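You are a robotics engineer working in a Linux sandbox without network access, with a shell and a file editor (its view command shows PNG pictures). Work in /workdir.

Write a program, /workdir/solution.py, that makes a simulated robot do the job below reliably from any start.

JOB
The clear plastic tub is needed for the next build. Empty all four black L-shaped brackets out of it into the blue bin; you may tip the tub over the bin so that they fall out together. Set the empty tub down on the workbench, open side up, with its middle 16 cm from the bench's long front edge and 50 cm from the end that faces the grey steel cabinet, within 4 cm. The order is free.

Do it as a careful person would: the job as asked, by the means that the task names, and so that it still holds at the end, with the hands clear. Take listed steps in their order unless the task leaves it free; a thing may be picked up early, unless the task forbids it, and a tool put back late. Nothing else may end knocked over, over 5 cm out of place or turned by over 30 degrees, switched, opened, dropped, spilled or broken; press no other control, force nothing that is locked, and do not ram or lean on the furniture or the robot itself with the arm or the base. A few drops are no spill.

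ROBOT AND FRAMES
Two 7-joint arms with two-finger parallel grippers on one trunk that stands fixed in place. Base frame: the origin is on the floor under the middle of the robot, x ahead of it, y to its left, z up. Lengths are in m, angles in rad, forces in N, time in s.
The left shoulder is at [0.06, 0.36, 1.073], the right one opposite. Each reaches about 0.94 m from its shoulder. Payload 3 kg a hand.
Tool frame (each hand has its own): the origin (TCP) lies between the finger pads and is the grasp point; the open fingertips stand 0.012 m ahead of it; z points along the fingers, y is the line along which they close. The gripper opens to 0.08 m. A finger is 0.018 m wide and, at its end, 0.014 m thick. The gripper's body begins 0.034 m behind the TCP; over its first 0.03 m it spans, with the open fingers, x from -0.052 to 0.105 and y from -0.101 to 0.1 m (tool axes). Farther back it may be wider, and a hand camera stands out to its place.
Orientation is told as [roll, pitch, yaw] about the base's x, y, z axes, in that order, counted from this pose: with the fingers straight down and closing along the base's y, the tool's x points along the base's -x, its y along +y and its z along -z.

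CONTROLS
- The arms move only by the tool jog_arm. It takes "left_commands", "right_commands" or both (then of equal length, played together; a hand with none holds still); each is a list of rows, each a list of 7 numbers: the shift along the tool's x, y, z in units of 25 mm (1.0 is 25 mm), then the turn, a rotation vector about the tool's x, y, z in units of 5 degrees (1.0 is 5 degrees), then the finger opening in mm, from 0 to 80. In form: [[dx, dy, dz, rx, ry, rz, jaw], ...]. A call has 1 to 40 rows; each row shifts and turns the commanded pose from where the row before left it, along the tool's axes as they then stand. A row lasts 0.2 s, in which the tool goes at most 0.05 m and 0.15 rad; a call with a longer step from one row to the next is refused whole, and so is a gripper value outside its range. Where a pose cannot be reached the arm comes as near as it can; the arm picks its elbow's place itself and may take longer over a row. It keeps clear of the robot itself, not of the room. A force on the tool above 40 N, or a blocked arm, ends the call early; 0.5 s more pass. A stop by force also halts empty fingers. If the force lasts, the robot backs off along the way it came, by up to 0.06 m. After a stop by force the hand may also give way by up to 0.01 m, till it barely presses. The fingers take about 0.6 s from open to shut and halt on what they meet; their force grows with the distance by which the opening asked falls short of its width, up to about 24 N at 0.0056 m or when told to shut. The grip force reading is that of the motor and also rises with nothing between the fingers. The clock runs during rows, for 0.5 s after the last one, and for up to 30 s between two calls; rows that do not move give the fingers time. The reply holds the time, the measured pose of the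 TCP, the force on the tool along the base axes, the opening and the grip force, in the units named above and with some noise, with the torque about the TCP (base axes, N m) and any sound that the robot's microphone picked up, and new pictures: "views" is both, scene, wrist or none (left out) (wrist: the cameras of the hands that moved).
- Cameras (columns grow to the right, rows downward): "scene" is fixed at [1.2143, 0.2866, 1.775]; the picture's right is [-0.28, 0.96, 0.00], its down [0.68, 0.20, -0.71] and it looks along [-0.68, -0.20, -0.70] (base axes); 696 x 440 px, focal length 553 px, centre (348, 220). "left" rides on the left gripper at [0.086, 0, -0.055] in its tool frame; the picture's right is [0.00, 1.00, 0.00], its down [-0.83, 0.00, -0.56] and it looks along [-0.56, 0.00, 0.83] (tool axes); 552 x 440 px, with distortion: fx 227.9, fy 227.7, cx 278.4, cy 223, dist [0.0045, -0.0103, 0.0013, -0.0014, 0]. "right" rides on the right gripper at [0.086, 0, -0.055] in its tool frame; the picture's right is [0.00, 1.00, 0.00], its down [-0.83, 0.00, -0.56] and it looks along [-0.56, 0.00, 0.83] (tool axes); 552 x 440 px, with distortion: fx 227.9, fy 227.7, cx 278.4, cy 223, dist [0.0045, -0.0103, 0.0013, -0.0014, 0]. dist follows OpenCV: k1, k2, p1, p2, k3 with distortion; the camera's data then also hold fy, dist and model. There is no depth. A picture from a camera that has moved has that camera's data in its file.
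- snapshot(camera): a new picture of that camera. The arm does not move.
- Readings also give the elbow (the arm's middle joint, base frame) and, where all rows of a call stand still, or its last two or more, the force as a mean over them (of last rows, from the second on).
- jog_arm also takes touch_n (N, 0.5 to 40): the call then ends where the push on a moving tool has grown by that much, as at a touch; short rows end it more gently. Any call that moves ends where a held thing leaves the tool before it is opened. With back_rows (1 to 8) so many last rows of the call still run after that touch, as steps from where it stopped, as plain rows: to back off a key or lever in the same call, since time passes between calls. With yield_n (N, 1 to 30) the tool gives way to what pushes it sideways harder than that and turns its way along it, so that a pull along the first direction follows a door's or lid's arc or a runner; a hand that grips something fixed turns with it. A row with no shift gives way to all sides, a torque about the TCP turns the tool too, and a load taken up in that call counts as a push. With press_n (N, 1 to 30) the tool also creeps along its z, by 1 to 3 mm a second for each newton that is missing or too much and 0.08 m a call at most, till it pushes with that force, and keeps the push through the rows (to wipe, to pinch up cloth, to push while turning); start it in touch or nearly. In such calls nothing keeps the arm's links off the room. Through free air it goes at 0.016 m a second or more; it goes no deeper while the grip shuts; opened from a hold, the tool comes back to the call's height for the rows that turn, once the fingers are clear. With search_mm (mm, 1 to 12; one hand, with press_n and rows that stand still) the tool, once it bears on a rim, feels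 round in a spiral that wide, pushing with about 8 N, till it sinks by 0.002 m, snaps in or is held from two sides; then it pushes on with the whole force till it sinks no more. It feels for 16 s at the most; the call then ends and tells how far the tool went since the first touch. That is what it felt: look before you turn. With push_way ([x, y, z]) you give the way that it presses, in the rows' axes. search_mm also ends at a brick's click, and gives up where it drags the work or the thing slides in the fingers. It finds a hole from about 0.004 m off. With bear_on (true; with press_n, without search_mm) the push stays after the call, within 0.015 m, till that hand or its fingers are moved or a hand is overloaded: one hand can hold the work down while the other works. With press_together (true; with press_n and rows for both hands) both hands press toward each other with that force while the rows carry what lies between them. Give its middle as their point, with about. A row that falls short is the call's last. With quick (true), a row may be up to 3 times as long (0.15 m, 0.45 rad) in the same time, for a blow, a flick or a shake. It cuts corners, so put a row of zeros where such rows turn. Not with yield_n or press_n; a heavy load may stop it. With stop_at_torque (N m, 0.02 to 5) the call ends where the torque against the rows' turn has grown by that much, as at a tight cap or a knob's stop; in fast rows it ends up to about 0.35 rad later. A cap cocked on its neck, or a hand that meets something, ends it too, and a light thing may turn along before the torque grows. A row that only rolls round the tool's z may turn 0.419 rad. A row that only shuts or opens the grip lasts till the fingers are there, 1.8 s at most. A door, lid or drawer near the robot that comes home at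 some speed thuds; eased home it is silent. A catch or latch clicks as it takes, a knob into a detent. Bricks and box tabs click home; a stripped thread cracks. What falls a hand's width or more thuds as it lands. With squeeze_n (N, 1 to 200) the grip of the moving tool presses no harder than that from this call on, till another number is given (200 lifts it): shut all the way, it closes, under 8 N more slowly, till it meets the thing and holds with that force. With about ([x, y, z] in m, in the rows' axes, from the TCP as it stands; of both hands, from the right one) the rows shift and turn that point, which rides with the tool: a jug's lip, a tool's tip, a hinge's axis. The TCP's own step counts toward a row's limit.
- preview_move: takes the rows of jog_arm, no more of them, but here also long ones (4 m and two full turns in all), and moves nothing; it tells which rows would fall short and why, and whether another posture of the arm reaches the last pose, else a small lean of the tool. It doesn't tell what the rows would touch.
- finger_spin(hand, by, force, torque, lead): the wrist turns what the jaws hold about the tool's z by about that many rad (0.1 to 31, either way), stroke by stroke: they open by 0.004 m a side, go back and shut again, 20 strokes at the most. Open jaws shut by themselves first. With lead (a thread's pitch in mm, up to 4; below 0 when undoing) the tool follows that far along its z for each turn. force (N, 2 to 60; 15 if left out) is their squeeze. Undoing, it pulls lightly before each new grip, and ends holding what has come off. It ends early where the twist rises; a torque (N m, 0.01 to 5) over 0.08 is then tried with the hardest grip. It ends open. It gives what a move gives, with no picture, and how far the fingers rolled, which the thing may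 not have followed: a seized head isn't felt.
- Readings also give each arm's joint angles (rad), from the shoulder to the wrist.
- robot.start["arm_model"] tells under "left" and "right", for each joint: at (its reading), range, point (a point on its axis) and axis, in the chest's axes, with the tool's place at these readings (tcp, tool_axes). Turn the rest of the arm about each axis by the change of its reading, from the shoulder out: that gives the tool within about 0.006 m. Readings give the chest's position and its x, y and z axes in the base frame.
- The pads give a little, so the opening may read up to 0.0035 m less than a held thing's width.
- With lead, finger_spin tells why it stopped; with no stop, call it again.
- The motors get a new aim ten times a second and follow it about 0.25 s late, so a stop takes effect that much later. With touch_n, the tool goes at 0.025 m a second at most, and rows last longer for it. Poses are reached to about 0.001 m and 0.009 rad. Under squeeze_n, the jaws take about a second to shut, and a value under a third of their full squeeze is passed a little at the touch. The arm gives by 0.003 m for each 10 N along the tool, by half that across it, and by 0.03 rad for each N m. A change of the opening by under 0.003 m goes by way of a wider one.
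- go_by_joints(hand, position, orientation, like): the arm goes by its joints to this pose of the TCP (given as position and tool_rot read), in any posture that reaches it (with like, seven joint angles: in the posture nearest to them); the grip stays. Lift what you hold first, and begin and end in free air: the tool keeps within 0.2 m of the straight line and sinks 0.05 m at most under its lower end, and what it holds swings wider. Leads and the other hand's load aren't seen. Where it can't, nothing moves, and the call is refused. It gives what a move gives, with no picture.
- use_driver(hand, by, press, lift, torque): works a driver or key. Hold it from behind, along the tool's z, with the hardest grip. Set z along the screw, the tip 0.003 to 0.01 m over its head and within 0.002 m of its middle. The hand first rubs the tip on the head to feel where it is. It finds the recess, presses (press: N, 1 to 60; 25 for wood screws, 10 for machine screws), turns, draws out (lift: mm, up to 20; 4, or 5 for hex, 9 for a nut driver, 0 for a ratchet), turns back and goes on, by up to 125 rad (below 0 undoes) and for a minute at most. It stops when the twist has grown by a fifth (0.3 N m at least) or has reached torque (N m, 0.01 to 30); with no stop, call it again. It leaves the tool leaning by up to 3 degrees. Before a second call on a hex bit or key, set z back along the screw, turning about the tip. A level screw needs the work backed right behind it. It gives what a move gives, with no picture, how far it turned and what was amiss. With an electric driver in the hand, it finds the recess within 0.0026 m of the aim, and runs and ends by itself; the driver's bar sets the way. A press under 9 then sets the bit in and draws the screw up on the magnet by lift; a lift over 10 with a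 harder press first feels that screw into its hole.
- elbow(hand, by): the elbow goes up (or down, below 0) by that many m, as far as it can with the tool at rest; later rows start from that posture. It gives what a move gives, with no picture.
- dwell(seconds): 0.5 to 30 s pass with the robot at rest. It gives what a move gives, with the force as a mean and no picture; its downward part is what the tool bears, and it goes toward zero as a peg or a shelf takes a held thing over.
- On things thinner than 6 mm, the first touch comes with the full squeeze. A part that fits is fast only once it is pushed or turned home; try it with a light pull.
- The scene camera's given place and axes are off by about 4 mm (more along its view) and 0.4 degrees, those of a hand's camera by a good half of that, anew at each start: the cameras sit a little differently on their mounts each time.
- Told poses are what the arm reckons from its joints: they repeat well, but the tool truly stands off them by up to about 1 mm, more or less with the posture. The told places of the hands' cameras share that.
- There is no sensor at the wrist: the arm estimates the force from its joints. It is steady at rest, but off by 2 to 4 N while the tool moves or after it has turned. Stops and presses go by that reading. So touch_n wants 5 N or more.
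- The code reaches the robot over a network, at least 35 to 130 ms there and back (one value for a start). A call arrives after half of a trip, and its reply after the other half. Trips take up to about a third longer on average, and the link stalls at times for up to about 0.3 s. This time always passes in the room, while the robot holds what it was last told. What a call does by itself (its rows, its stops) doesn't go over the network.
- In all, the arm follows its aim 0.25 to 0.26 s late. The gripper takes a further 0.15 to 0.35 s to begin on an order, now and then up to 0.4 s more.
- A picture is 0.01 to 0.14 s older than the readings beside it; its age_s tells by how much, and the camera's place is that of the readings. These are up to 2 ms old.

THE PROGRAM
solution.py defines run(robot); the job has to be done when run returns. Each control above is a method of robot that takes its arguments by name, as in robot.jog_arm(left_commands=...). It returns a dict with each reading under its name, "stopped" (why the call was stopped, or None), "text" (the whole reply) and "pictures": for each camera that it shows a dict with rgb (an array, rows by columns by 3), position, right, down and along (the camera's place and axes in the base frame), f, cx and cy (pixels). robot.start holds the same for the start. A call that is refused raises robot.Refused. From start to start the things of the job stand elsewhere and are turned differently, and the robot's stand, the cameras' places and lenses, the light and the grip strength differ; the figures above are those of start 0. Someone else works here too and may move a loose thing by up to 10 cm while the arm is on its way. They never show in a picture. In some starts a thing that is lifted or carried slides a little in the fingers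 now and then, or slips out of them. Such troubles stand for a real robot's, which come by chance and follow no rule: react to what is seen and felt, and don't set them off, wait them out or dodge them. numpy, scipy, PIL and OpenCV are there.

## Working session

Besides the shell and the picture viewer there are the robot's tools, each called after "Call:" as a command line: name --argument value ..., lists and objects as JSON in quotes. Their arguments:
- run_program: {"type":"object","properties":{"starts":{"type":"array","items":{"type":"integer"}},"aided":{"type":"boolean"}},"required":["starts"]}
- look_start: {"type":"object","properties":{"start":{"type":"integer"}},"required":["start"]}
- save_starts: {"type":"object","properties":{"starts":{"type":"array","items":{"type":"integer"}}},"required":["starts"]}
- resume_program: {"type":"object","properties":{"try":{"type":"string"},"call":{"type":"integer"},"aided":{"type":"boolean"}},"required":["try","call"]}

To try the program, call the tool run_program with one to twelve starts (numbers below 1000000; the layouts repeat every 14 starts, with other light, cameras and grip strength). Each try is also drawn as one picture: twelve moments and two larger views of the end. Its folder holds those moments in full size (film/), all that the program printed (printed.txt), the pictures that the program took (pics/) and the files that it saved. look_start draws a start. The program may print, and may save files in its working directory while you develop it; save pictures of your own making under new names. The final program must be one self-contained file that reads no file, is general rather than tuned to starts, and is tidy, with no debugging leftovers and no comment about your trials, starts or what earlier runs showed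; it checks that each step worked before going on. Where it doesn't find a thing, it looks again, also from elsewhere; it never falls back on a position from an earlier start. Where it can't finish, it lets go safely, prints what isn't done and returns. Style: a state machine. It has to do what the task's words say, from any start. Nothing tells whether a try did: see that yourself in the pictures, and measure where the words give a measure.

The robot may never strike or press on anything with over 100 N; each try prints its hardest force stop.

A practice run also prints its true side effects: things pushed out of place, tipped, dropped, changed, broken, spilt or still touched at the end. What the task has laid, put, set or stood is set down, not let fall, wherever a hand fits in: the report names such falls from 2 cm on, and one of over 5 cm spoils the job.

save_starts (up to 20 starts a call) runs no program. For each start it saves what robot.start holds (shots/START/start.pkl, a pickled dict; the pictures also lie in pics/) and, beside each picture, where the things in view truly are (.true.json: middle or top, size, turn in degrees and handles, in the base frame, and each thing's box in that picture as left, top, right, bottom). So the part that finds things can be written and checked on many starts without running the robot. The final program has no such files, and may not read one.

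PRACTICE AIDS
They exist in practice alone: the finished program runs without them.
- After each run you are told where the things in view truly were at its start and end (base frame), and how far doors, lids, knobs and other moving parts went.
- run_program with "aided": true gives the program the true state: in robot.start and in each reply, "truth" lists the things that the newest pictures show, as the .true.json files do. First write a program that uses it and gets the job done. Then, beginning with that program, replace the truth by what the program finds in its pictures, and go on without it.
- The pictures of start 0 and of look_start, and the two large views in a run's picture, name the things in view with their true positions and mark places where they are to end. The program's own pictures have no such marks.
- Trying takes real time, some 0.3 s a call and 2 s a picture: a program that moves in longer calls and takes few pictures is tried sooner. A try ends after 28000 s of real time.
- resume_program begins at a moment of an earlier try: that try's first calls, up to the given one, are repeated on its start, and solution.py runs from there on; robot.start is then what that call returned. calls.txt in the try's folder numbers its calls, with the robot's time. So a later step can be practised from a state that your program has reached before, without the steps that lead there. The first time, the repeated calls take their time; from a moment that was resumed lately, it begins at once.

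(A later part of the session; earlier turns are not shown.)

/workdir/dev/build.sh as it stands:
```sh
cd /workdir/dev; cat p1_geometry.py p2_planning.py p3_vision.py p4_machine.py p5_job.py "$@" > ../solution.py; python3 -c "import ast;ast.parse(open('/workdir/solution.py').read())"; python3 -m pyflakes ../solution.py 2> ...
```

```bash
cd /workdir/dev; cat p1_geometry.py p2_planning.py
```

```text
"""Empties the brackets from the clear tub into the blue bin and stands the tub at its place.

One hand pinches a wall of the tub and tips it over the bin, a corner first. Where that hand does not
reach the tub's place, it stands the tub down for the other one. The bench's corner, the bin and the
tub are found with the hands' cameras. The state machine is the class Job, at the end of the file.
"""
from collections import namedtuple

import cv2
import numpy as np
from scipy import ndimage
from scipy.spatial.transform import Rotation

# Known things, in m. A box's frame lies in the middle of its underside, x along its length.
BENCH_Z = 0.90
TUB = np.array([0.200, 0.145, 0.052])
TUB_DRAFT = np.radians(5.5)
BIN = np.array([0.235, 0.150, 0.125])       # +x is the end with the low wall
BIN_LOW_WALL = 0.065
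GOAL_FROM_FRONT, GOAL_FROM_END = 0.16, 0.50
WORK_DEPTH = 0.29                           # the bench's front strip; tools lie behind it

DOWN = np.diag([-1.0, 1.0, -1.0])
NO_POINTS = np.empty((0, 3))
SWING = 14                                  # poses on the way to a place above the bench
PINCH_DEPTH = 0.023                         # of the TCP under the tub's rim
CARRY_Z = BENCH_Z + BIN[2] + 0.06 + TUB[2] - PINCH_DEPTH    # clears the bin even if the tub sags
JAW_WALL, JAW_BRACKET = 22, 62              # mm


# ---------------------------------------------------------------- geometry

def rot_y(a):
    c, s = np.cos(a), np.sin(a)
    return np.array([[c, 0, s], [0, 1, 0], [-s, 0, c]])


def rot_z(a):
    c, s = np.cos(a), np.sin(a)
    return np.array([[c, -s, 0], [s, c, 0], [0, 0, 1]])


def rotvec(R):
    return Rotation.from_matrix(R).as_rotvec()


def frame(R, p):
    T = np.eye(4)
    T[:3, :3], T[:3, 3] = R, p
    return T


def on_bench(x, y, yaw):
    return frame(rot_z(yaw), [x, y, BENCH_Z])


def inv(T):
    return np.linalg.inv(T)


def apply(T, points):
    """Points (n, 3) moved by one pose or by a stack of poses."""
    return np.asarray(points) @ np.swapaxes(T[..., :3, :3], -1, -2) + T[..., None, :3, 3]


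def raised(T, height):
    return frame(T[:3, :3], T[:3, 3] + [0, 0, height])


def apart(A, B):
    """How far the end of a box moves between two poses, about."""
    return np.linalg.norm(A[:3, 3] - B[:3, 3]) + 0.1 * np.linalg.norm(rotvec(A[:3, :3].T @ B[:3, :3]))


def wrap(angle, period=2 * np.pi):
    return (angle + period / 2) % period - period / 2


def heading(v):
    return np.arctan2(v[1], v[0])


def outline(length, width, z, n):
    """4 n points round a level rectangle."""
    c = np.array([[1, 1], [-1, 1], [-1, -1], [1, -1], [1, 1]]) * [length / 2, width / 2]
    xy = np.vstack([np.linspace(a, b, n, endpoint=False) for a, b in zip(c, c[1:])])
    return np.column_stack([xy, np.full(len(xy), z)])


def box_distance(T, size, points):
    """Distance of points from a solid box; negative inside."""
    d = np.abs((points - T[:3, 3]) @ T[:3, :3] - [0, 0, size[2] / 2]) - np.asarray(size) / 2
    return np.linalg.norm(np.maximum(d, 0), axis=-1) + np.minimum(d.max(axis=-1), 0)


def blend(A, B, n, yaw=0.0):
    """n poses from A to B, of whose turn `yaw` is made about the vertical."""
    s = np.arange(1, n + 1)[:, None] / n
    rest = rotvec(A[:3, :3].T @ rot_z(-yaw) @ B[:3, :3])
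    path = np.tile(np.eye(4), (n, 1, 1))
    path[:, :3, :3] = (Rotation.from_rotvec(s * [0, 0, yaw]).as_matrix() @ A[:3, :3]
                       @ Rotation.from_rotvec(s * rest).as_matrix())
    path[:, :3, 3] = A[:3, 3] + s * (B[:3, 3] - A[:3, 3])
    return path


def resample(start, path, step, turn):
    """The path from `start` on, cut so that no step exceeds `step` (m) or `turn` (rad)."""
    poses = []
    for T in path:
        size = max(np.linalg.norm(T[:3, 3] - start[:3, 3]) / step,
                   np.linalg.norm(rotvec(start[:3, :3].T @ T[:3, :3])) / turn)
        poses.extend(blend(start, T, max(1, int(np.ceil(size)))))
        start = T
    return poses


def rows_along(start, path, jaw):
    rows = []
    for T in path:
        D = inv(start) @ T
        rows.append([float(v) for v in (*(D[:3, 3] / 0.025), *(np.degrees(rotvec(D[:3, :3])) / 5), jaw)])
        start = T
    return rows


TUB_FLOOR = TUB[:2] - 2 * TUB[2] * np.tan(TUB_DRAFT)
TUB_POINTS = np.vstack([outline(*TUB, 16), outline(*TUB_FLOOR, 0, 16)])

# Balls (x, y, z, radius; tool frame) that enclose the hand, its camera and the wrist.
HAND = np.array([[0, y, -0.064, 0.033] for y in np.linspace(-0.075, 0.075, 7)]
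                + [[-0.03, 0, -0.06, 0.03], [0.085, 0, -0.065, 0.035], [0.05, 0, -0.09, 0.035],
                   [0, 0.035, -0.025, 0.015], [0, -0.035, -0.025, 0.015], [0, 0, -0.12, 0.055],
                   [0, 0, -0.17, 0.075], [0, 0, -0.22, 0.07], [0, 0, -0.26, 0.06]])
FOREARM_RADIUS = 0.075


class Chain:
    """Kinematics of one arm, for many postures at once."""

    def __init__(self, start, side):
        model = start["arm_model"][side]
        C = np.array(start["chest axes"], float).T
        chest = np.array(start["chest position"], float)
        self.at, self.range = np.array(model["at"]), np.array(model["range"])
        self.point = np.array(model["point"]) @ C.T + chest
        self.axis = np.array(model["axis"]) @ C.T
        self.axis /= np.linalg.norm(self.axis, axis=1)[:, None]
        self.cross = np.array([np.cross(np.eye(3), a) for a in self.axis])
        tool_axes = Rotation.from_matrix(C @ np.array(model["tool_axes"]).T).as_matrix()
        self.tool = frame(tool_axes, C @ model["tcp"] + chest)
        self.shoulder = self.point[1]
        self.roll_sign = -np.sign(self.axis[6] @ tool_axes[:, 2])

    def forward(self, q):
        R, t = np.tile(np.eye(3), (len(q), 1, 1)), np.zeros((len(q), 3))
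        points, axes = np.empty((2, len(q), 7, 3))
        for j, K in enumerate(self.cross):
            points[:, j], axes[:, j] = R @ self.point[j] + t, R @ self.axis[j]
            d = (q[:, j] - self.at[j])[:, None, None]
            R = R @ (np.eye(3) + np.sin(d) * K + (1 - np.cos(d)) * (K @ K))
            t = points[:, j] - R @ self.point[j]
        return R @ self.tool[:3, :3], R @ self.tool[:3, 3] + t, points, axes

    def solve(self, q, poses, steps=5):
        """Postures near q that reach the poses, their errors and their joints' places."""
        low, high = self.range[:, 0] + 0.03, self.range[:, 1] - 0.03
        for k in range(steps + 1):
            R, p, points, axes = self.forward(q)
            D = poses[:, :3, :3] @ R.transpose(0, 2, 1)
            error = np.hstack([poses[:, :3, 3] - p, 0.3 * Rotation.from_matrix(D).as_rotvec()])
            if k == steps:
                return q, np.linalg.norm(error, axis=1), points
            Jt = np.concatenate([np.cross(axes, p[:, None] - points), 0.3 * axes], axis=2)
            outward = (Jt @ error[..., None])[..., 0] * (q - (low + high) / 2) > 0
            weight = np.where(outward, np.clip(np.minimum(q - low, high - q) / 0.4, 0.01, 1), 1.0)
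            W = Jt * weight[..., None]
            dq = (W @ np.linalg.solve(Jt.transpose(0, 2, 1) @ W + 1e-4 * np.eye(6), error[..., None]))[..., 0]
            dq *= np.minimum(1, 0.3 / (np.abs(dq).max(axis=1) + 1e-9))[:, None]
            q = np.clip(q + dq, low, high)

    def swing(self, q, A, B, n=SWING):
        """A path between two about upright poses that turns the way the wrist has room for."""
        yaw = heading(B[:3, 1]) - heading(A[:3, 1])
        carried = heading(B[:3, 3] - self.shoulder) - heading(A[:3, 3] - self.shoulder)
        to_middle = carried + self.roll_sign * (self.range[6].mean() - q[6])
        return blend(A, B, n, to_middle + wrap(yaw - to_middle))

    def spare_reach(self, poses):
        """Rough reach to spare (m) at about upright poses."""
        flange = poses[..., :3, 3] - 0.207 * poses[..., :3, 2]
        return 0.80 - np.linalg.norm(flange - self.shoulder, axis=-1)

    def above(self, poses):
        """The poses at the height for carrying; a little under it where the arm is at full stretch."""
        top = poses.copy()
        top[..., 2, 3] = CARRY_Z
        top[..., 2, 3] -= np.clip(3 * (0.025 - self.spare_reach(top)), 0, 0.025)
        return top


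# ---------------------------------------------------------------- planning

class World:
    """What is known of the bench and the things on it."""

    def __init__(self):
        self.bench = None           # at the front corner by the cabinet; x to the back, y along the edge
        self.bin = None
        self.tub = None
        self.in_tub = NO_POINTS     # points of what lies in the tub
        self.relays = []            # where the tub has been stood for the other hand
        self.strays = []            # the points of each bracket that lies on the bench

    @property
    def goal(self):
        return apply(self.bench, [[GOAL_FROM_FRONT, GOAL_FROM_END, 0]])[0]

    def depth(self, points):
        """How far points lie behind the bench's front edge."""
        return (points - self.bench[:3, 3]) @ self.bench[:3, 0]

    def clearance(self, centres, radii):
        """Least gap between balls (..., n, 3) and the bin, the bench and the tools on it."""
        height = centres[..., 2] - BENCH_Z
        if self.bin is None:
            return (height - 0.15 - radii).min(axis=-1)
        depth = self.depth(centres)
        gaps = [box_distance(self.bin, BIN, centres), np.maximum(height, -depth),
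                np.maximum(height - 0.05, WORK_DEPTH + 0.02 - depth),
                np.maximum(height - 0.15, WORK_DEPTH + 0.14 - depth)]
        return (np.min(gaps, axis=0) - radii).min(axis=-1)

    def hand_clearance(self, poses):
        return self.clearance(apply(poses, HAND[:, :3]), HAND[:, 3])

    def gap_to_bin_walls(self, poses):
        """Least gap between the bin's walls and a tub at each of the poses."""
        local = apply(inv(self.bin) @ poses, TUB_POINTS)
        out = np.abs(local[..., :2]) - BIN[:2] / 2
        beside = np.linalg.norm(np.maximum(out, 0), axis=-1) - np.minimum(out.max(axis=-1), 0)
        return np.hypot(beside, np.maximum(local[..., 2] - BIN[2], 0)).min(axis=-1)

    def keep_over_bench(self, paths, pinch):
        """The paths, bent so that the held tub never hangs out over the bench's front edge."""
        depth = self.depth((paths @ inv(pinch))[..., :3, 3])
        least = np.minimum(0.06, np.minimum(depth[..., :1], depth[..., -1:]))
        paths = paths.copy()
        paths[..., :3, 3] += np.maximum(least - depth, 0)[..., None] * self.bench[:3, 0]
        return paths

    def room_for_tub(self, poses):
        """Least gap round a tub that stands at each of the poses."""
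        rim = apply(poses, outline(*TUB, 8))
        depth = self.depth(rim)
        room = np.minimum(box_distance(self.bin, BIN, rim), WORK_DEPTH + 0.02 - depth).min(axis=-1)
        room = np.minimum(room, depth.min(axis=-1) + 0.03)
        for stray in self.strays:
            room = np.minimum(room, box_distance(np.eye(4), TUB, apply(inv(poses), stray[::8])).min(axis=-1))
        return room


def ranked(plans):
    """Plans (score, ...), the best first."""
    return sorted(plans, key=lambda plan: -plan[0])


def rate_paths(chain, q, paths, world):
    """Follows paths (n, k, 4, 4) from posture q: the least margin of each and its last posture.

    A margin of 1 is ample; below 0 the path is out of reach or collides."""
    q = np.broadcast_to(q, (len(paths), 7))
    margin = np.minimum(1.0, (world.hand_clearance(paths).min(axis=1) - 0.005) / 0.03)
    for k in range(paths.shape[1]):
        q, error, joints = chain.solve(q, paths[:, k])
        forearm = joints[:, 4:5] + np.linspace(0, 0.8, 5)[:, None] * (joints[:, 3:4] - joints[:, 4:5])
        joint_room = np.minimum(q - chain.range[:, 0], chain.range[:, 1] - q).min(axis=1)
        stretch = np.linalg.norm(joints[:, 4] - chain.shoulder, axis=1)
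        margin = np.min([margin, (world.clearance(forearm, FOREARM_RADIUS) - 0.01) / 0.04,
                         (joint_room - 0.06) / 0.3, (0.716 - stretch) / 0.03, (0.003 - error) / 0.001], axis=0)
    return margin, q


def wall_pinches():
    """Tool poses in the tub's frame that pinch a wall from above, the camera over the next corner."""
    pinches = []
    for wall in range(4):
        out = TUB[wall % 2] / 2 - PINCH_DEPTH * np.tan(TUB_DRAFT)
        along = (TUB[1 - wall % 2] - TUB[1]) / 2
        for flip in (1, -1):
            R = rot_z(wall * np.pi / 2)
            pinches.append(frame(R @ rot_y(TUB_DRAFT) @ rot_z(flip * np.pi / 2) @ DOWN,
                                 R @ [out, -flip * along, TUB[2] - PINCH_DEPTH]))
    return np.array(pinches)


def reach_down(chain, q, start, target):
    """From `start` to above `target` and down to it."""
    above = chain.above(target)
    return np.concatenate([chain.swing(q, start, above), blend(above, target, 4)])


TIP_ANGLES = np.radians(np.arange(0, 126, 7.8))
SAFE_STEP = 8
SAFE_TILT = TIP_ANGLES[SAFE_STEP]
TIP_DIP = 0.04


def tipping(chain, world, pinch, lean, way, shift):
    """Tool poses that tip the held tub over a far corner, and how deep that corner dips into the bin.

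    The tub's low side lies `lean` off the direction away from the hand; it tips toward the heading
    `way`, its lip `shift` along the bin from the middle."""
    away = np.round(heading(pinch[:3, 2]) / (np.pi / 2)) * np.pi / 2
    low = away + lean
    lip = np.array([np.sign(np.cos(low)) * TUB[0] / 2, np.sign(np.sin(low)) * TUB[1] / 2, TUB[2]])
    forward = world.bin[:3, :3].T @ [np.cos(way), np.sin(way), 0]
    aim = apply(world.bin, [[shift - 0.01 - 0.015 * forward[0], 0.012 * forward[1], 0]])[0]
    tubs = np.tile(np.eye(4), (len(TIP_ANGLES), 1, 1))
    tubs[:, :3, :3] = [rot_z(way) @ rot_y(a) @ rot_z(-low) for a in TIP_ANGLES]
    tubs[:, :3, 3] = aim - tubs[:, :3, :3] @ lip
    tubs[:, 2, 3] += BIN[2] - apply(tubs, TUB_POINTS)[..., 2].min(axis=1) + BENCH_Z

    # Nothing leaves the tub below the safe tilt: till then it may be where the arm reaches with ease.
    early = np.clip((SAFE_TILT - TIP_ANGLES) / np.radians(45), 0, 1)[:, None]
    tubs[:, :2, 3] += early * (world.bin[:2, 3] - tubs[0, :2, 3])
    inward = chain.shoulder[:2] - tubs[:, :2, 3]
    inward /= np.linalg.norm(inward, axis=1)[:, None]
    tubs[:, :2, 3] += inward * np.clip(0.06 - chain.spare_reach(tubs @ pinch)[:, None], 0, 0.14 * early)

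    # From then on the corner sinks into the bin, as far as tub and hand stay clear of its walls.
    local = apply(inv(world.bin) @ tubs, TUB_POINTS)
    inset = (BIN[:2] / 2 - np.abs(local[..., :2])).min(axis=-1)
    late = np.clip((TIP_ANGLES - SAFE_TILT) / np.radians(20), 0, 1)[:, None]
    dip = np.clip((inset - 0.022) * 4, 0, late * (TIP_DIP + 0.02))
    lift = (BIN[2] + 0.02 + 0.04 * early - dip - local[..., 2]).max(axis=1)
    balls = apply(inv(world.bin) @ tubs @ pinch, HAND[:, :3])
    beside = np.linalg.norm(np.maximum(np.abs(balls[..., :2]) - BIN[:2] / 2, 0), axis=-1)
    keep = HAND[:, 3] + 0.025
    floor = np.where(beside < keep, BIN[2] + np.sqrt(np.maximum(keep ** 2 - beside ** 2, 0)), keep + 0.02)
    tubs[:, 2, 3] += np.maximum(lift, (floor - balls[..., 2]).max(axis=1))
    lip_height = apply(tubs, [lip])[:, 0, 2] - BENCH_Z
    leaving = (TIP_ANGLES > np.radians(80)) & (TIP_ANGLES < np.radians(112))
    return tubs @ pinch, BIN[2] - lip_height[leaving].mean()


def plan_pours(chain, q, start, pinch, world):
    """Ways (score, path) to carry the held tub to the bin and tip it out, the best first."""
    radial = heading(world.bin[:3, 3] - chain.shoulder)
    nearer = -np.sign(np.cos(heading(world.bin[:3, 0]) - radial))
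    options = []
    for sign in (1, -1):
        for lean in np.radians([30, 45, 58]):
            for way in np.radians(np.arange(75, 151, 15)):
                for shift in (0.0, 0.035 * nearer):
                    tip, dip = tipping(chain, world, pinch, sign * lean, radial + sign * way, shift)
                    merit = dip / TIP_DIP - abs(lean - np.pi / 4) - 8 * abs(shift)
                    options.append((merit, world.keep_over_bench(chain.swing(q, start, tip[0]), pinch), tip))
    paths = np.array([np.concatenate(o[1:]) for o in options])
    margins, _ = rate_paths(chain, q, paths, world)
    clear = world.gap_to_bin_walls(paths @ inv(pinch)).min(axis=1) > 0.012
    return ranked((merit + 1.5 * m, path) for m, ok, (merit, _, _), path in zip(margins, clear, options, paths)
                  if m > 0 and ok)


YAWS = np.radians(np.arange(0, 360, 15))
LEAST_ROOM = 0.012


def plan_places(chain, q, start, pinch, world, tubs, merit, most):
    """Ways (score, path) to stand the held tub at one of the poses `tubs`, the best first."""
    tools = tubs @ pinch
    room, clear = world.room_for_tub(tubs), world.hand_clearance(tools)
    reach = chain.spare_reach(chain.above(tools))
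    merit = merit + np.minimum(room / 0.04, 1) + np.minimum(reach / 0.05, 1) + np.minimum(clear / 0.03, 1)
    usable = (room > LEAST_ROOM) & (reach > 0) & (clear > 0.008) & np.isfinite(merit)
    best = [i for i in np.argsort(-merit) if usable[i]][:most]
    if not best:
        return []
    paths = world.keep_over_bench(np.array([reach_down(chain, q, start, tools[i]) for i in best]), pinch)
    margins, ends = rate_paths(chain, q, paths, world)
    return ranked((merit[i] + m - 0.1 * abs(end[6] - q[6]), path)
                  for i, m, end, path in zip(best, margins, ends, paths) if m > 0)


def plan_goal(chain, q, start, pinch, world, misses=(0.0, 0.01)):
    """Ways to stand the held tub on its goal, or as little off it as it must be."""
    plans = []
    for miss in misses:
        spots = [world.goal[:2] + miss * rot_z(a)[:2, 0] for a in (YAWS[::3] if miss else [0])]
        tubs = np.array([on_bench(*spot, yaw) for spot in spots for yaw in YAWS])
        plans = plans or plan_places(chain, q, start, pinch, world, tubs, 0.0, 60)
    return plans


def plan_relay(chain, q, start, pinch, world, helper):
    """Ways to stand the held tub where the other arm, in the state `helper`, takes it with ease."""
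    other = helper[0]
    middle = (inv(world.bench) @ world.bin)[1, 3]
    spots = apply(world.bench, [[x, middle + y, 0] for x in np.arange(0.07, 0.21, 0.015)
                                for y in np.arange(-0.3, 0.301, 0.015)])
    tubs = np.array([on_bench(x, y, yaw) for x, y, _ in spots for yaw in YAWS])
    tubs = tubs[chain.spare_reach(tubs @ pinch) > 0]
    tubs = tubs[world.room_for_tub(tubs) > LEAST_ROOM]
    takes = tubs[:, None] @ wall_pinches()
    ease = np.minimum(other.spare_reach(other.above(takes)) / 0.04, (world.hand_clearance(takes) - 0.005) / 0.03)
    merit = np.where(ease.max(axis=1) > 0.1, np.minimum(ease.max(axis=1), 1), -np.inf)
    for earlier in world.relays:
        merit -= 2 * (np.linalg.norm(tubs[:, :3, 3] - earlier, axis=1) < 0.025)
    plans = plan_places(chain, q, start, pinch, world, tubs, merit, 200)
    if not plans:
        return []
    takes = (np.array([path[-1] for _, path in plans]) @ inv(pinch))[:, None] @ wall_pinches()
    near = (other.spare_reach(other.above(takes)) > 0) & (world.hand_clearance(takes) > 0.005)
    margins = np.zeros(near.shape)
    margins[near] = rate_paths(*helper[:2], np.array([reach_down(*helper, take) for take in takes[near]]), world)[0]
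    return ranked((score + (3 + m) * (m > 0.1), path) for (score, path), m in zip(plans, margins.max(axis=1)))


LEADS_ON = 20


def plan_grasps(chain, q, start, world, loaded, bad_grasps):
    """Ways (score, path, pinch) to take the tub; those from which the job goes on score LEADS_ON more."""
    pinches = wall_pinches()
    paths = np.array([reach_down(chain, q, start, world.tub @ pinch) for pinch in pinches])
    plans = []
    for pinch, path, margin, end in zip(pinches, paths, *rate_paths(chain, q, paths, world)):
        if margin <= 0:
            continue
        onward = (plan_pours if loaded else plan_goal)(chain, end, path[SWING - 1], pinch, world)
        under_fingers = (np.abs(apply(inv(path[-1]), world.in_tub)[:, :2]) < [0.009, 0.024]).all(axis=1).any()
        failures = sum(apart(path[-1], bad) < 0.02 for bad in bad_grasps)
        plans.append((1.5 * margin - 0.1 * abs(end[6] - q[6]) - 1.5 * under_fingers - 3 * failures
                      + (LEADS_ON + onward[0][0] if onward else 0), path, pinch))
    return plans


def narrowest_pinch(points, yaw):
    """Where fingers turned by `yaw` best close on these points and land beside them, and the width between."""
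    along, across = np.moveaxis(np.abs((points - points[::2, None]) @ rot_z(yaw))[..., :2], -1, 0)
    between = (along < 0.014) & (across < 0.05)
    width = 2 * (across * between).max(axis=1)
    filled = (between & (along < 0.008)).sum(axis=1) * FINE_CELL ** 2 / 0.016
    best = (width - 1.3 * np.minimum(filled, 0.03)).argmin()
    return points[2 * best, :2], width[best]


def plan_fetches(chain, q, start, world, points):
    """Ways (score, path) down to a bracket on the bench and, after SWING + 4 poses, on into the bin's mouth."""
    balls = np.vstack([HAND, [[0, y, 0, 0.011] for y in (-0.038, 0.038)]])
    options = []
    for yaw in YAWS:
        middle, width = narrowest_pinch(points, yaw)
        for lean in np.radians([0, -10, 10, -20, 20, -35, 35]):
            R = rot_z(yaw) @ rot_y(lean) @ DOWN
            pinch = frame(R, [*middle, BENCH_Z + 0.016])
            drop = frame(R, world.bin[:3, 3] + [0, 0, BIN[2] + 0.025])
            path = np.concatenate([reach_down(chain, q, start, pinch), blend(pinch, chain.above(pinch), 4),
                                   blend(chain.above(pinch), chain.above(drop), 5), [drop]])
            gap = min((box_distance(box, size, apply(path[:SWING + 4], balls[:, :3])) - balls[:, 3]).min()
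                      for box, size in ((world.tub, TUB), (world.bin, BIN)))
            options.append((gap, width, abs(lean), path))
    margins, _ = rate_paths(chain, q, np.array([option[-1] for option in options]), world)
    return ranked((m + min(gap / 0.02, 1) - 80 * width - lean, path)
                  for m, (gap, width, lean, path) in zip(margins, options) if m > 0 and gap > 0.003 and width < 0.052)


CAMERA_IN_TOOL = np.array([0.086, 0.0, -0.055])


def viewpoint(eye, target, yaw=None):
    """The tool pose with its camera at `eye` and the target in the clear part of the picture."""
    d = np.asarray(target, float) - eye
    yaw = heading(d) if yaw is None else yaw
    slant = np.arctan2(d[0] * np.cos(yaw) + d[1] * np.sin(yaw), -d[2])
    R = rot_z(yaw) @ rot_y(np.radians(22) - slant) @ DOWN
    return frame(R, eye - R @ CAMERA_IN_TOOL)


def plan_looks(chain, q, start, world, spot, height):
    """Ways (score, path) to poses from which the hand's camera looks steeply down on a spot, the best first."""
    inward = np.append(chain.shoulder[:2] - spot[:2], 0)
    inward /= np.linalg.norm(inward)
    options = []
    for back in (0.0, 0.04, 0.08, 0.13, 0.19, 0.25):
        for yaw in np.radians(np.arange(0, 360, 30)):
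            eye = spot + back * inward + [-0.04 * np.cos(yaw), -0.04 * np.sin(yaw), height]
            options.append((back, chain.swing(q, start, viewpoint(eye, spot, yaw), 10)))
    margins, ends = rate_paths(chain, q, np.array([path for _, path in options]), world)
    return ranked((m - 12 * back - 0.25 * abs(end[6] - q[6]), path)
                  for m, end, (back, path) in zip(margins, ends, options) if m > 0)
```

```bash
cd /workdir/dev; cat p3_vision.py p4_machine.py
```

```text
# ---------------------------------------------------------------- vision

WOOD_TINT = 0.53        # log(red / blue) of the bench's wood against that of grey
RED_PER_GREEN = 1.65    # the same against its log(green / blue)
FULL = 248              # from this level on, a colour may be cut off
FINGER_PROFILE = ((-0.004, 0.015), (0.019, 0.015), (-0.004, -0.02), (0.004, -0.04), (0.042, -0.04))

Sample = namedtuple("Sample", "warm light blue clear burnt")


def tint_of(rgb):
    """log(red / blue) of each pixel; told from the green where the red is overexposed."""
    red, green = (np.log((rgb[..., k] + 10) / (rgb[..., 2] + 10)) for k in (0, 1))
    sound = (rgb[..., 0] < FULL) & (rgb[..., 0] > 80)
    by_green = RED_PER_GREEN * green + np.median((red - RED_PER_GREEN * green)[sound])
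    return np.where(rgb[..., 0] < FULL, red, np.maximum(red, by_green))


class View:
    """A picture with its camera.

    `warm` is 1 on the wood, about 0.5 on wood behind the clear tub, 0 on grey and below 0 on the bin.
    `light` is the brightness, 1 on the wood. `clear` is 0 where the camera's own hand is in the way.
    `burnt` is 1 where the picture is so overexposed that bare wood may read as pale."""

    def __init__(self, picture, tool=None, jaw=0.08):
        self.eye = np.array(picture["position"], float)
        self.axes = np.array([picture[k] for k in ("right", "down", "along")], float)
        self.f = np.array([picture["f"], picture.get("fy", picture["f"])])
        self.centre = np.array([picture["cx"], picture["cy"]]) - 0.5
        self.dist = picture.get("dist", np.zeros(5))
        rgb = cv2.GaussianBlur(picture["rgb"].astype(np.float32), (0, 0), 0.8)
        self.clear = np.ones(rgb.shape[:2], np.float32)
        if tool is not None:
            for s in (1, -1):
                finger = [[x, s * (jaw / 2 + y), z] for x in (-0.014, 0.014) for y, z in FINGER_PROFILE]
                self.clear[self.cover(apply(tool, finger))] = 0
            self.clear[int(0.87 * len(rgb)):] = 0
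        light = rgb.sum(axis=2)
        lit = (self.clear > 0) & (light >= np.percentile(light, 30))
        tint = tint_of(rgb)
        wood = lit & (tint >= np.percentile(tint[lit], 98) - 0.3 * WOOD_TINT)
        self.warm = 1 + (tint - np.median(tint[wood])) / WOOD_TINT
        self.light = light / np.median(light[wood])
        self.blue = rgb[..., 2]
        self.burnt = (rgb[..., 1] >= FULL).astype(np.float32)

    def project(self, points):
        c = (np.asarray(points) - self.eye) @ self.axes.T
        xy = c[..., :2] / np.maximum(c[..., 2:], 1e-4)
        x, y = xy[..., 0], xy[..., 1]
        r2 = np.minimum(x * x + y * y, 3.0)
        k1, k2, p1, p2, k3 = self.dist
        bend = np.stack([2 * p1 * x * y + p2 * (r2 + 2 * x * x), p1 * (r2 + 2 * y * y) + 2 * p2 * x * y], axis=-1)
        xy = xy * (1 + r2 * (k1 + r2 * (k2 + r2 * k3)))[..., None] + np.clip(bend, -0.05, 0.05)
        return np.clip(xy * self.f + self.centre, -5000, 5000)

    def sample(self, points):
        pixels = np.moveaxis(self.project(points)[..., ::-1], -1, 0)
        warm, light, blue, clear, burnt = (ndimage.map_coordinates(layer, pixels, order=1) for layer in
                                           (self.warm, self.light, self.blue, self.clear, self.burnt))
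        return Sample(warm, light, blue, clear > 0.99, burnt > 0.5)

    def cover(self, points):
        """Mask of the pixels within the outline of the points."""
        mask = np.zeros(self.clear.shape, np.uint8)
        cv2.fillConvexPoly(mask, cv2.convexHull(np.round(self.project(points)).astype(np.int32)), 1)
        return mask > 0


Fit = namedtuple("Fit", "pose support share")


class Shape:
    """An open box with sloping sides, and the test by which its outline shows in a picture."""

    def __init__(self, top, foot, height, front_height, contrast):
        self.contrast = contrast
        low, high, front = outline(*foot, 0, 1), outline(*top, height, 1), outline(*top, front_height, 1)
        after = [1, 2, 3, 0]
        walls = np.cross(low[after] - low, high - low)
        walls /= np.linalg.norm(walls, axis=1)[:, None]
        up = np.array([0, 0, 1.0])
        edges = [edge for i, j, rim in zip(range(4), after, (high, high, high, front))
                 for edge in ((rim[i], rim[j], walls[i], up, 22), (low[i], low[j], walls[i], -up, 22),
                              (low[j], high[j], walls[i], walls[j], 4))]
        rows = [(a + s * (b - a), (b - a) / np.linalg.norm(b - a), n1, n2)
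                for a, b, n1, n2, count in edges for s in np.linspace(0.08, 0.92, count)]
        self.points, self.along, self.face1, self.face2 = map(np.array, zip(*rows))

    def silhouette(self, T, view):
        """Points on the outline as the view sees it, and the way outward from each."""
        ray = self.points - apply(inv(T), [view.eye])
        on = ((ray * self.face1).sum(axis=1) < 0) != ((ray * self.face2).sum(axis=1) < 0)
        out = np.cross(ray[on], self.along[on])
        out *= (np.sign((out * (self.face1 + self.face2)[on]).sum(axis=1)) / np.linalg.norm(out, axis=1))[:, None]
        return apply(T, self.points[on]), out @ T[:3, :3].T

    def measure(self, T, view, reach):
        """For each outline point: its place, the way outward, the offset (m) of the edge found,
        the size of a pixel, whether an edge was found and how surely one should show there."""
        points, out = self.silhouette(T, view)
        ray = points - view.eye
        pixel = np.maximum(ray @ view.axes[2], 0.01) / view.f[0]
        span = np.linspace(-1, 1, 41)
        offsets = span * np.maximum(reach, 3 * pixel)[:, None]
        gap = np.maximum(2 * pixel, reach / 20)[:, None]
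        inner, outer = (view.sample(points[:, None] + (offsets + s * gap)[..., None] * out[:, None]) for s in (-1, 1))
        strength, due = self.contrast(inner, outer, -ray[:, 2:] / np.linalg.norm(ray, axis=1)[:, None])
        due = due * (inner.clear & outer.clear)
        strength = np.where(due > 0, strength, 0) * (1 - 0.3 * span ** 2)
        near = np.abs(offsets - np.take_along_axis(offsets, strength.argmax(axis=1)[:, None], 1)) <= gap
        weight = near * np.maximum(strength - 0.6 * strength.max(axis=1, keepdims=True), 0) + 1e-9
        offset = (weight * offsets).sum(axis=1) / weight.sum(axis=1)
        return points, out, offset, pixel, strength.max(axis=1) > 0, due[:, 30]

    def measure_all(self, T, views, reach):
        return map(np.concatenate, zip(*(self.measure(T, view, reach) for view in views)))

    def fit(self, start, views, reaches):
        """Slides and turns the box on the bench till its outline suits the views.

        `support` counts the outline points that show their edge, in the direction that has the
        fewest; `share` is the part of the outline due that was found."""
        T, motion = start, np.zeros(3)
        prior = np.diag(1 / np.array([0.03, 0.03, 0.3]) ** 2)
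        for reach in reaches:
            points, out, offset, pixel, found, _ = self.measure_all(T, views, reach)
            J = np.column_stack([out[:, :2], np.cross(points - T[:3, 3], out)[:, 2]])
            noise = np.hypot(pixel, 0.001)
            step = np.zeros(3)
            for spread in (reach, reach / 2, reach / 4, reach / 4):
                misfit = (offset - J @ step) / np.maximum(spread, 1.5 * noise)
                weight = found / ((1 + misfit ** 2) * 3 * noise) ** 2
                step = np.linalg.solve(J.T @ (J * weight[:, None]) + prior, J.T @ (weight * offset) - prior @ motion)
            motion += step
            T = frame(rot_z(motion[2]) @ start[:3, :3], start[:3, 3] + [*motion[:2], 0])
        _, out, offset, pixel, found, due = self.measure_all(T, views, 0.005)
        hit = found & (np.abs(offset) < np.maximum(0.0035, 1.6 * pixel))
        across = out[hit, :2] / (np.linalg.norm(out[hit, :2], axis=1)[:, None] + 1e-9)
        return Fit(T, np.linalg.eigvalsh(across.T @ across)[0], hit.sum() / max(hit.sum() + due[~hit].sum(), 1))


def clear_on_wood(inner, outer, steepness):
    """The tub pales the wood behind it; seen at a slant, it does so only faintly."""
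    step = outer.warm - inner.warm
    edge = (step > 0.1) & (outer.warm > 0.62) & (inner.warm > 0.08) & (inner.light > 0.5)
    due = (outer.warm > 0.25) & (outer.light > 0.4) & (inner.warm > -0.2)
    return edge * np.sqrt(np.abs(step)), due * np.clip((steepness - 0.55) / 0.3, 0.15, 1)


def blue_on_anything(inner, outer, steepness):
    """The bin is colder than all round it, though its foot mirrors the wood."""
    step = np.clip(outer.warm, -1, 1) - np.clip(inner.warm, -1, 1)
    edge = (step > 0.3) & (outer.warm > -0.35) & ((inner.warm < -0.15) | (inner.warm < 0.6) & (inner.light < 0.7))
    return edge * np.sqrt(np.abs(step)), np.ones(step.shape)


TUB_SHAPE = Shape(TUB[:2], TUB_FLOOR, TUB[2], TUB[2], clear_on_wood)
BIN_SHAPE = Shape(BIN[:2], BIN[:2] - 0.008, BIN[2], BIN_LOW_WALL, blue_on_anything)
FROM_AFAR = (0.04, 0.03, 0.02, 0.012, 0.006, 0.003)
FROM_NEAR = (0.012, 0.008, 0.005, 0.003)
CELL, FINE_CELL = 0.004, 0.002


def level_grid(z, cell=CELL):
    """Points of a level plane before the robot; rows go along x, columns along y."""
    x, y = np.meshgrid(np.arange(0.3, 1.15, cell), np.arange(-1.1, 0.9, cell), indexing="ij")
    return np.stack([x, y, np.full_like(x, z)], axis=-1)


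def floor_grid(box, size):
    """Points just above the bench over a rectangle round a frame."""
    x, y = (np.arange(-s / 2, s / 2, FINE_CELL) for s in size)
    return apply(box, np.stack(np.meshgrid(x, y, [0.008], indexing="ij"), axis=-1)[:, :, 0])


def fit_line(u, v):
    """Slope and offset of the line v(u) that most points lie on, and how many do."""
    best = np.zeros(len(u), bool)
    for slope in np.linspace(-0.2, 0.2, 41):
        rest = v - slope * u
        close = np.abs(rest[:, None] - rest) < 0.004
        best = max(best, close[close.sum(axis=1).argmax()], key=np.sum)
    return (*np.polyfit(u[best], v[best], 1), best.sum())


def find_bench(view):
    """The frame of the bench's front corner at the cabinet's end (the robot's right), or None."""
    grid = level_grid(BENCH_Z, FINE_CELL)
    seen = view.sample(grid)
    wooden = (seen.warm > 0.5) & (seen.light > 0.3) & seen.clear
    labels, count = ndimage.label(ndimage.binary_opening(wooden, iterations=2))
    if not count:
        return None
    wood = labels == 1 + np.bincount(labels.ravel())[1:].argmax()
    edges = []
    for axis in (0, 1):
        top, clear, place = (np.moveaxis(a, axis, 0) for a in (wood, seen.clear, grid))
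        first, line = top.argmax(axis=0), np.arange(top.shape[1])
        points = place[first, line][(first > 6) & clear[first - 6, line]]
        if len(points) < 60:
            return None
        edges.append(fit_line(points[:, 1 - axis], points[:, axis] - FINE_CELL / 2))
    (a, x0, front_count), (b, y0, end_count) = edges
    if front_count < 90 or end_count < 50 or abs(a + b) > 0.06:
        return None
    x = (x0 + a * y0) / (1 - a * b)
    bench = on_bench(x, y0 + b * x, -np.arctan(a))
    beyond = apply(inv(bench), grid[wood])[:, :2].min(axis=1) < -0.02
    return bench if beyond.mean() < 0.02 else None


def looks_blue(seen):
    return np.where((seen.warm < -0.5) & (seen.light > 0.12), 1, -1)


def looks_pale(seen):
    return (seen.light > 0.45) * (seen.warm > 0.2) * np.clip((0.8 - seen.warm) * 8, -1, 1)


def box_candidates(views, size, judge, count):
    """The likeliest poses for a box that the judge sees within its outline and not round it."""
    grid = level_grid(BENCH_Z + size[2] / 2)
    samples = [view.sample(grid) for view in views]
    evidence = sum(s.clear * judge(s) for s in samples) / np.maximum(sum(s.clear for s in samples), 1)
    span = np.arange(-45, 46) * CELL
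    u, v = np.meshgrid(span, span, indexing="ij")
    yaws = np.radians(np.arange(0, 180, 7.5))
    scores = []
    for yaw in yaws:
        out = np.maximum(np.abs(u * np.cos(yaw) + v * np.sin(yaw)) - size[0] / 2,
                         np.abs(v * np.cos(yaw) - u * np.sin(yaw)) - size[1] / 2)
        inside, ring = out < 0, (out > 0.012) & (out < 0.04)
        kernel = inside / inside.sum() - ring / ring.sum()
        scores.append(cv2.filter2D(evidence.astype(np.float32), -1, kernel.astype(np.float32)))
    scores = np.array(scores)
    for _ in range(count):
        k, i, j = np.unravel_index(scores.argmax(), scores.shape)
        yield on_bench(*grid[i, j, :2], yaws[k])
        similar = np.abs(wrap(yaws - yaws[k], np.pi)) < 0.4
        scores[similar, max(i - 8, 0):i + 9, max(j - 8, 0):j + 9] = -np.inf


def find_bin(views, last):
    """The bin's pose, or None. With few views, nearly all of its outline has to show."""
    guesses = list(box_candidates(views, BIN, looks_blue, 5)) + ([] if last is None else [last])
    guesses += [T @ frame(rot_z(np.pi), np.zeros(3)) for T in guesses]
    fits = [BIN_SHAPE.fit(T, views, FROM_AFAR) for T in guesses]
    best = max(fits, key=lambda fit: fit.share * (fit.support >= 10))
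    return best.pose if best.support >= 10 and best.share > (0.85 if len(views) < 3 else 0.7) else None


def pale_inside(view, tub):
    """Whether the wood shows pale, or burnt out, over most of a tub's floor."""
    seen = view.sample(floor_grid(tub, TUB_FLOOR))
    pale = (seen.light > 0.45) & ((seen.warm > 0.1) | seen.burnt) & (seen.warm < 0.8)
    return (seen.clear & pale).sum() > 0.5 * seen.clear.sum()


def find_tub(view, world):
    """The pose of the tub as it stands on the bench, or None."""
    fits = [TUB_SHAPE.fit(T, [view], FROM_AFAR[1:]) for T in box_candidates([view], TUB, looks_pale, 8)]
    fits = [fit for fit in fits if fit.support >= 15 and fit.share > 0.75 and pale_inside(view, fit.pose)
            and 0 < world.depth(fit.pose[:3, 3]) < WORK_DEPTH + 0.1]
    return max(fits, key=lambda fit: fit.share * min(fit.support, 30)).pose if fits else None


def follow_tub(view, last):
    """The tub's pose if it stands close to where it was last seen, else None."""
    fit = TUB_SHAPE.fit(last, [view], FROM_NEAR)
    return fit.pose if fit.support >= 12 and fit.share > 0.6 and apart(fit.pose, last) < 0.02 else None


def tub_stands_at(view, tub, world):
    """Whether a close view suits this pose: the wood is pale behind the tub and nowhere else."""
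    span = np.arange(-0.16, 0.16, 0.003)
    spots = np.stack(np.meshgrid(span + view.eye[0], span + view.eye[1], [BENCH_Z]), axis=-1).reshape(-1, 3)
    rays = view.eye - spots
    depth = world.depth(spots)
    useful = (rays[:, 2] > 0.6 * np.linalg.norm(rays, axis=1)) & (depth > 0.006) & (depth < WORK_DEPTH)
    spots, rays = spots[useful], rays[useful]
    passing = spots[:, None] + np.linspace(0, TUB[2], 14)[:, None] * (rays / rays[:, 2:])[:, None]
    behind = box_distance(tub, TUB - [0.02, 0.02, 0], passing).min(axis=1) <= 0
    beside = box_distance(tub, TUB, passing).min(axis=1) > 0.005
    seen = view.sample(spots)
    wrong = behind & (seen.warm > 0.85) | beside & (seen.warm > 0.2) & (seen.warm < 0.68) & ~seen.burnt
    return (wrong & (seen.light > 0.5) & seen.clear).sum() <= 0.03 * seen.clear.sum()


def black_patches(view, grid, where):
    """The points of each black patch that shows on that part of a grid."""
    seen = view.sample(grid)
    black = ndimage.binary_opening((seen.light < 0.33) & (seen.warm > -0.9) & seen.clear & where)
    labels, count = ndimage.label(ndimage.binary_closing(black, iterations=2))
    patches = [grid[labels == k + 1] for k in range(count)]
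    return [patch for patch in patches if len(patch) * FINE_CELL ** 2 > 1.5e-4]


def parts_in_tub(view, tub, world):
    """Points of the black things on the tub's floor."""
    grid = floor_grid(tub, TUB_FLOOR - 0.008)
    return np.vstack([NO_POINTS, *black_patches(view, grid, world.depth(grid) > 0.005)])


def parts_on_bench(view, world, earlier=None):
    """Black patches of a bracket's size on the bench, outside the bin and the tub.

    A sliver along the front edge is something seen past the bench. With an `earlier` view from the same
    place, all new patches count; without one, only those on the front strip, where no tools lie."""
    along = (inv(world.bench) @ world.bin)[1, 3]
    grid = floor_grid(world.bench @ frame(np.eye(3), [0.28, along, 0]), (0.55, 1.1))
    rays = view.eye - grid
    where = rays[..., 2] > 0.65 * np.linalg.norm(rays, axis=-1)
    for box, size in ((world.bin, BIN), (world.tub, TUB)):
        passing = grid[..., None, :] + np.linspace(0, size[2], 12)[:, None] * (rays / rays[..., 2:])[..., None, :]
        where &= box_distance(box, size, passing).min(axis=-1) > 0.008
    return [patch for patch in black_patches(view, grid, where)
            if np.ptp(patch, axis=0).max() < 0.15 and world.depth(patch).max() > 0.022
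            and (shows_bare(earlier, patch) if earlier else world.depth(patch).max() < WORK_DEPTH + 0.02)]


def shows_bare(view, points):
    """Whether most of the points are in sight, with nothing black on them."""
    seen = view.sample(points)
    return (seen.clear & (seen.light > 0.45) & (seen.warm > -0.35)).mean() > 0.7


def parts_show_in_bin(view, bin_pose):
    """Whether something black lies on the bin's floor."""
    seen = view.sample(floor_grid(bin_pose, BIN[:2] - 0.03))
    black = seen.clear & (seen.blue < 0.55 * np.percentile(seen.blue[seen.clear], 60))
    return ndimage.binary_opening(black).sum() * FINE_CELL ** 2 > 8e-4


def rim_slope(view, tool, pinch):
    """Tangent of the angle, off the fingers' direction, under which the hand's camera sees the rim of
    the wall below it; None if that rim does not stand out. The tangent changes as the tub slides."""
    tub = inv(pinch)[:3, :3]
    inward = tub @ np.round(np.cross(pinch[:3, 0], [0, 0, 1]))
    inward *= np.sign(inward @ inv(pinch)[:3, 3])
    eye = apply(inv(tool), [view.eye])[0]
    slopes = np.arange(0.1, 0.75, 0.004)
    across = np.array([-0.05, -0.036, -0.01, 0, 0.01, 0.036, 0.05])
    points = np.zeros((len(slopes), len(across), 1, 3)) + [0, 0, -PINCH_DEPTH]
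    points[..., 0, 0] = eye[0] - (slopes[:, None] + across) * (-PINCH_DEPTH - eye[2])
    blue = np.log(view.sample(apply(tool, points + np.linspace(0.007, 0.03, 30)[:, None] * inward)).blue + 20)
    band = blue[:, 2:5].mean(axis=1)
    ridge = np.median(band - np.maximum(blue[:, :2].mean(axis=1), blue[:, 5:].mean(axis=1)), axis=1)
    ridge = ndimage.uniform_filter1d(ridge, 5)
    best = ridge.argmax()
    rival = ridge[np.abs(slopes - slopes[best]) > 0.04].max()
    return slopes[best] if ridge[best] > max(0.035, 2 * rival) else None


# ---------------------------------------------------------------- the robot

class Trouble(Exception):
    """A step did not go as planned."""


class Arm:
    """One arm's controls in terms of tool poses. `readings` is shared by both arms."""

    def __init__(self, robot, side, readings):
        self.robot, self.side, self.readings = robot, side, readings
        self.chain = Chain(robot.start, side)
        self.jaw = 80
        self.dazzled = View(robot.start["pictures"][side]).burnt.mean() > 0.1
        outward = 1 if side == "left" else -1
        self.rest = viewpoint(np.array([0.46, 0.56 * outward, 1.42]), [0.66, 0.26 * outward, BENCH_Z])

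    @property
    def pose(self):
        R = Rotation.from_euler("xyz", self.readings[self.side + "_tool_rot"]).as_matrix()
        return frame(R @ DOWN, self.readings[self.side + "_position"])

    @property
    def joints(self):
        return np.array(self.readings[self.side + "_joint angles"], float)

    @property
    def width(self):
        return self.readings[self.side + "_grip_width"]

    @property
    def holds(self):
        return self.jaw == 0 and self.width > 0.0012

    @property
    def state(self):
        """What the planners start from."""
        return self.chain, self.joints, self.pose

    def jog(self, rows, **options):
        self.readings.update(self.robot.jog_arm(**{self.side + "_commands": rows}, **options))
        return self.readings["stopped"]

    def can_follow(self, path):
        rows = rows_along(self.pose, path, self.jaw)
        try:
            return "fall short" not in self.robot.preview_move(**{self.side + "_commands": rows})["text"]
        except self.robot.Refused:
            return False

    def choose(self, plans):
        """The best of the plans (score, path, ...) that the robot itself finds in reach, or None."""
        return next((plan for plan in plans[:12] if self.can_follow(plan[1])), None)

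    def follow(self, path, step=0.03, turn=0.12, **options):
        """Moves along the path; returns why it was stopped, or None."""
        poses = resample(self.pose, path, step, turn)
        for i in range(0, len(poses), 40):
            stopped = self.jog(rows_along(self.pose, poses[i:i + 40], self.jaw), **options)
            if stopped:
                return stopped
        return None

    def move(self, path, **options):
        """Moves along the path and makes sure that its end was reached, with the load if there is one."""
        held = self.holds
        stopped = self.follow(path, **options)
        if held and not self.holds:
            raise Trouble(f"the {self.side} hand lost its hold")
        if stopped or apart(self.pose, path[-1]) > 0.015:
            raise Trouble(f"the {self.side} hand did not arrive: {stopped or 'out of reach'}")

    def feel_down(self, target, touch_n):
        """Goes slowly to the target or till it touches; returns how far above the target it ends."""
        self.follow([target], step=0.004, touch_n=touch_n)
        return self.pose[2, 3] - target[2, 3]

    def rise(self):
        top = self.chain.above(self.pose)
        if self.pose[2, 3] < top[2, 3] - 0.005:
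            self.move([top], step=0.025)

    def back_off(self):
        """Rises clear of the things on the bench: straight up at first, then nearer to the shoulder."""
        pose = self.pose
        climb = CARRY_Z + 0.02 - pose[2, 3]
        top = raised(pose, max(climb, 0.04))
        inward = np.append(self.chain.shoulder[:2] - top[:2, 3], 0)
        top[:3, 3] += inward / np.linalg.norm(inward) * np.clip(0.03 - self.chain.spare_reach(top), 0, 0.06)
        self.follow([raised(pose, np.clip(climb - 0.08, 0.005, 0.1)), top], step=0.025)

    def park(self):
        if apart(self.pose, self.rest) > 0.03:
            self.move(self.chain.swing(self.joints, self.pose, self.rest, 8), step=0.035)

    def grip(self, jaw):
        self.jaw = jaw
        self.jog([[0, 0, 0, 0, 0, 0, jaw]] * 2)

    def release(self):
        self.grip(min(80, 1000 * self.width + 25))

    def view(self):
        return View(self.robot.snapshot(camera=self.side)["pictures"][self.side], self.pose, self.width)
```

```bash
cd /workdir/dev; cat spy.py; cat brief.sh; cat binview.py; sh build.sh spy.py
```

```text
# ======== dev logging only ========
import pickle, time
_out = open('notes.txt', 'w'); _print = print
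def print(*a): _print(*[str(x).replace('np.float64', '') for x in a], file=_out, flush=True)
CHUNK = 0
class Spy:
    def __init__(s, robot): s.r = robot; s.start = robot.start; s.Refused = robot.Refused; s.T = {}; s.log = []; s.tag = ''; s.job = None; s.upd(robot.start); s.last = {}
    def upd(s, r):
        for t in r.get('truth', []) or []: s.T[t['name']] = t
    def preview_move(s, **k): return s.r.preview_move(**k)
    def jog_arm(s, **k):
        j = s.job; key = j.arm.side + '_commands'
        if CHUNK and j.arm.holds and key in k and 'touch_n' not in k and len(k[key]) > CHUNK:
            for i in range(0, len(k[key]), CHUNK):
                r = s.jog_arm(**{**k, key: k[key][i:i + CHUNK]})
                if r['stopped']: break
            return r
        r = s.r.jog_arm(**k)
        if CHUNK and j.arm.jaw == 0:
            j.arm.readings.update(r); s.snapshot(j.arm.side); s.log.pop()
        heard = [l for l in r['text'].split('\n') if 'heard' in l]
        if (r['stopped'] and 'touch_n' not in k) or (heard and s.tag != 'pour'): print('  !! STOP', s.tag, r['stopped'], heard, 't', r['time'], 'w', r[j.arm.side + '_grip_width'], r[j.arm.side + '_position'])
        return r
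    def snapshot(s, camera):
        r = s.r.snapshot(camera=camera); s.upd(r); j = s.job
        fresh = [t['name'] for t in r.get('truth', []) or []]
        s.log.append(dict(tag=s.tag, cam=camera, pic=r['pictures'][camera], truth=dict(s.T), fresh=fresh, time=j.left.readings['time'], pinch=j.pinch, holds=j.arm.holds, side=j.arm.side,
                          est=dict(tub=j.world.tub, bin=j.world.bin, bench=j.world.bench), pose={a.side: a.pose for a in (j.left, j.right)}, width={a.side: a.width for a in (j.left, j.right)}))
        if 'clear parts tub' in fresh and j.arm.holds:
            t = s.T['clear parts tub']; E = j.arm.pose @ inv(j.pinch); c = apply(E, [[0, 0, 0.026]])[0]
            print('  held', s.tag, j.arm.readings['time'], j.arm.width, round(j.arm.pose[2, 3], 3), 'off(tool,mm)', np.round(j.arm.pose[:3, :3].T @ (np.array(t['centre']) - c) * 1000), 'tilt', t.get('tilt'), 'exp', round(np.degrees(np.arccos(min(1, E[2, 2])))))
        return r
    def errs(s):
        w = s.job.world; o = []
        for n, T, d in (('clear parts tub', w.tub, 0), ('parts bin', w.bin, 90)):
            if T is not None and n in s.T and not (d == 0 and s.job.arm.holds):
                t = s.T[n]; o.append(f"{n[-3:]} {np.round((T[:2, 3] - t['centre'][:2]) * 1000)} {np.degrees(wrap(heading(T[:3, 0]) - np.radians(t['yaw'] - d), np.pi)):.0f}")
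        if w.bench is not None and s.tag == 'find_bench' and 'workbench front strip' in s.T: o.append(f"goal {np.round((w.goal[:2] - s.T['workbench front strip']['top'][:2] - [.02, -.34]) * 1000)}")
        return ' '.join(o)
def run(robot):
    spy = Spy(robot); job = Job(spy); spy.job = job
    def wrapped(name):
        f = getattr(job, name)
        def g():
            spy.tag = name; t0 = time.process_time()
            try: return f()
            finally: print(name, job.arm.side[0], 't', job.left.readings['time'], 'cpu', round(time.process_time() - t0, 1), 'loaded' * job.loaded, 'STRAY' * len(job.world.strays), spy.errs(), *([np.round(job.pinch[:3, 3], 3), job.arm.width] if name == 'take' else []))
        setattr(job, name, g)
    for n in STATES: wrapped(n)
    f0 = job.slide
    def sl():
        v = f0(); print('  slide', round(v * 1000, 1), job.hold.rim_slope); return v
    job.slide = sl
    try: job.run()
    finally:
        pickle.dump(spy.log, open('log.pkl', 'wb'))
        print('END', job.done, 'troubles', job.troubles, 't', job.left.readings['time'])
STATES = 'find_bench survey reach take carry pour look_at_strays fetch find_bin_again put_down inspect finish recover give_up'.split()
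for r in "$@"; do echo "== $r"; grep -v '^  \(held\|slide\)' /workdir/runs/$r/notes.txt | sed 's/ tub \[.*//; s/ bin \[.*//; s/; the commanded.*one//' | cut -c1-130 | tr '\n' ';' | sed 's/ cpu [0-9.]*//g; s/STRAY/S/g; s/  */ /g; s/ loaded//g'; echo; done
import sys,glob,json,numpy as np,cv2
ims=[]
for d in [d for a in sys.argv[1:] for d in sorted(glob.glob('/workdir/runs/'+a))]:
    f=sorted(p for p in glob.glob(d+'/pics/*.png'))[-4]; im=cv2.imread(f); x=im.astype(int)
    m=((x[...,0]-x[...,2])>25).astype(np.uint8); n,l,st,_=cv2.connectedComponentsWithStats(cv2.morphologyEx(m,cv2.MORPH_CLOSE,np.ones((9,9))))
    k=1+st[1:,4].argmax(); cx,cy=st[k,0]+st[k,2]//2,st[k,1]+st[k,3]//2
    c=cv2.getRectSubPix(im,(190,190),(float(cx),float(cy))); c=cv2.resize((255*(c/255.)**.6).astype(np.uint8),(360,360),interpolation=cv2.INTER_CUBIC)
    cv2.putText(c,d.split('start')[-1],(4,18),0,.6,(0,255,255),2); ims.append(c)
ims+=[ims[0]*0]*(-len(ims)%4)
cv2.imwrite('/workdir/view/m.png',np.vstack([np.hstack(ims[i:i+4]) for i in range(0,len(ims),4)]))
1416 ../solution.py
```

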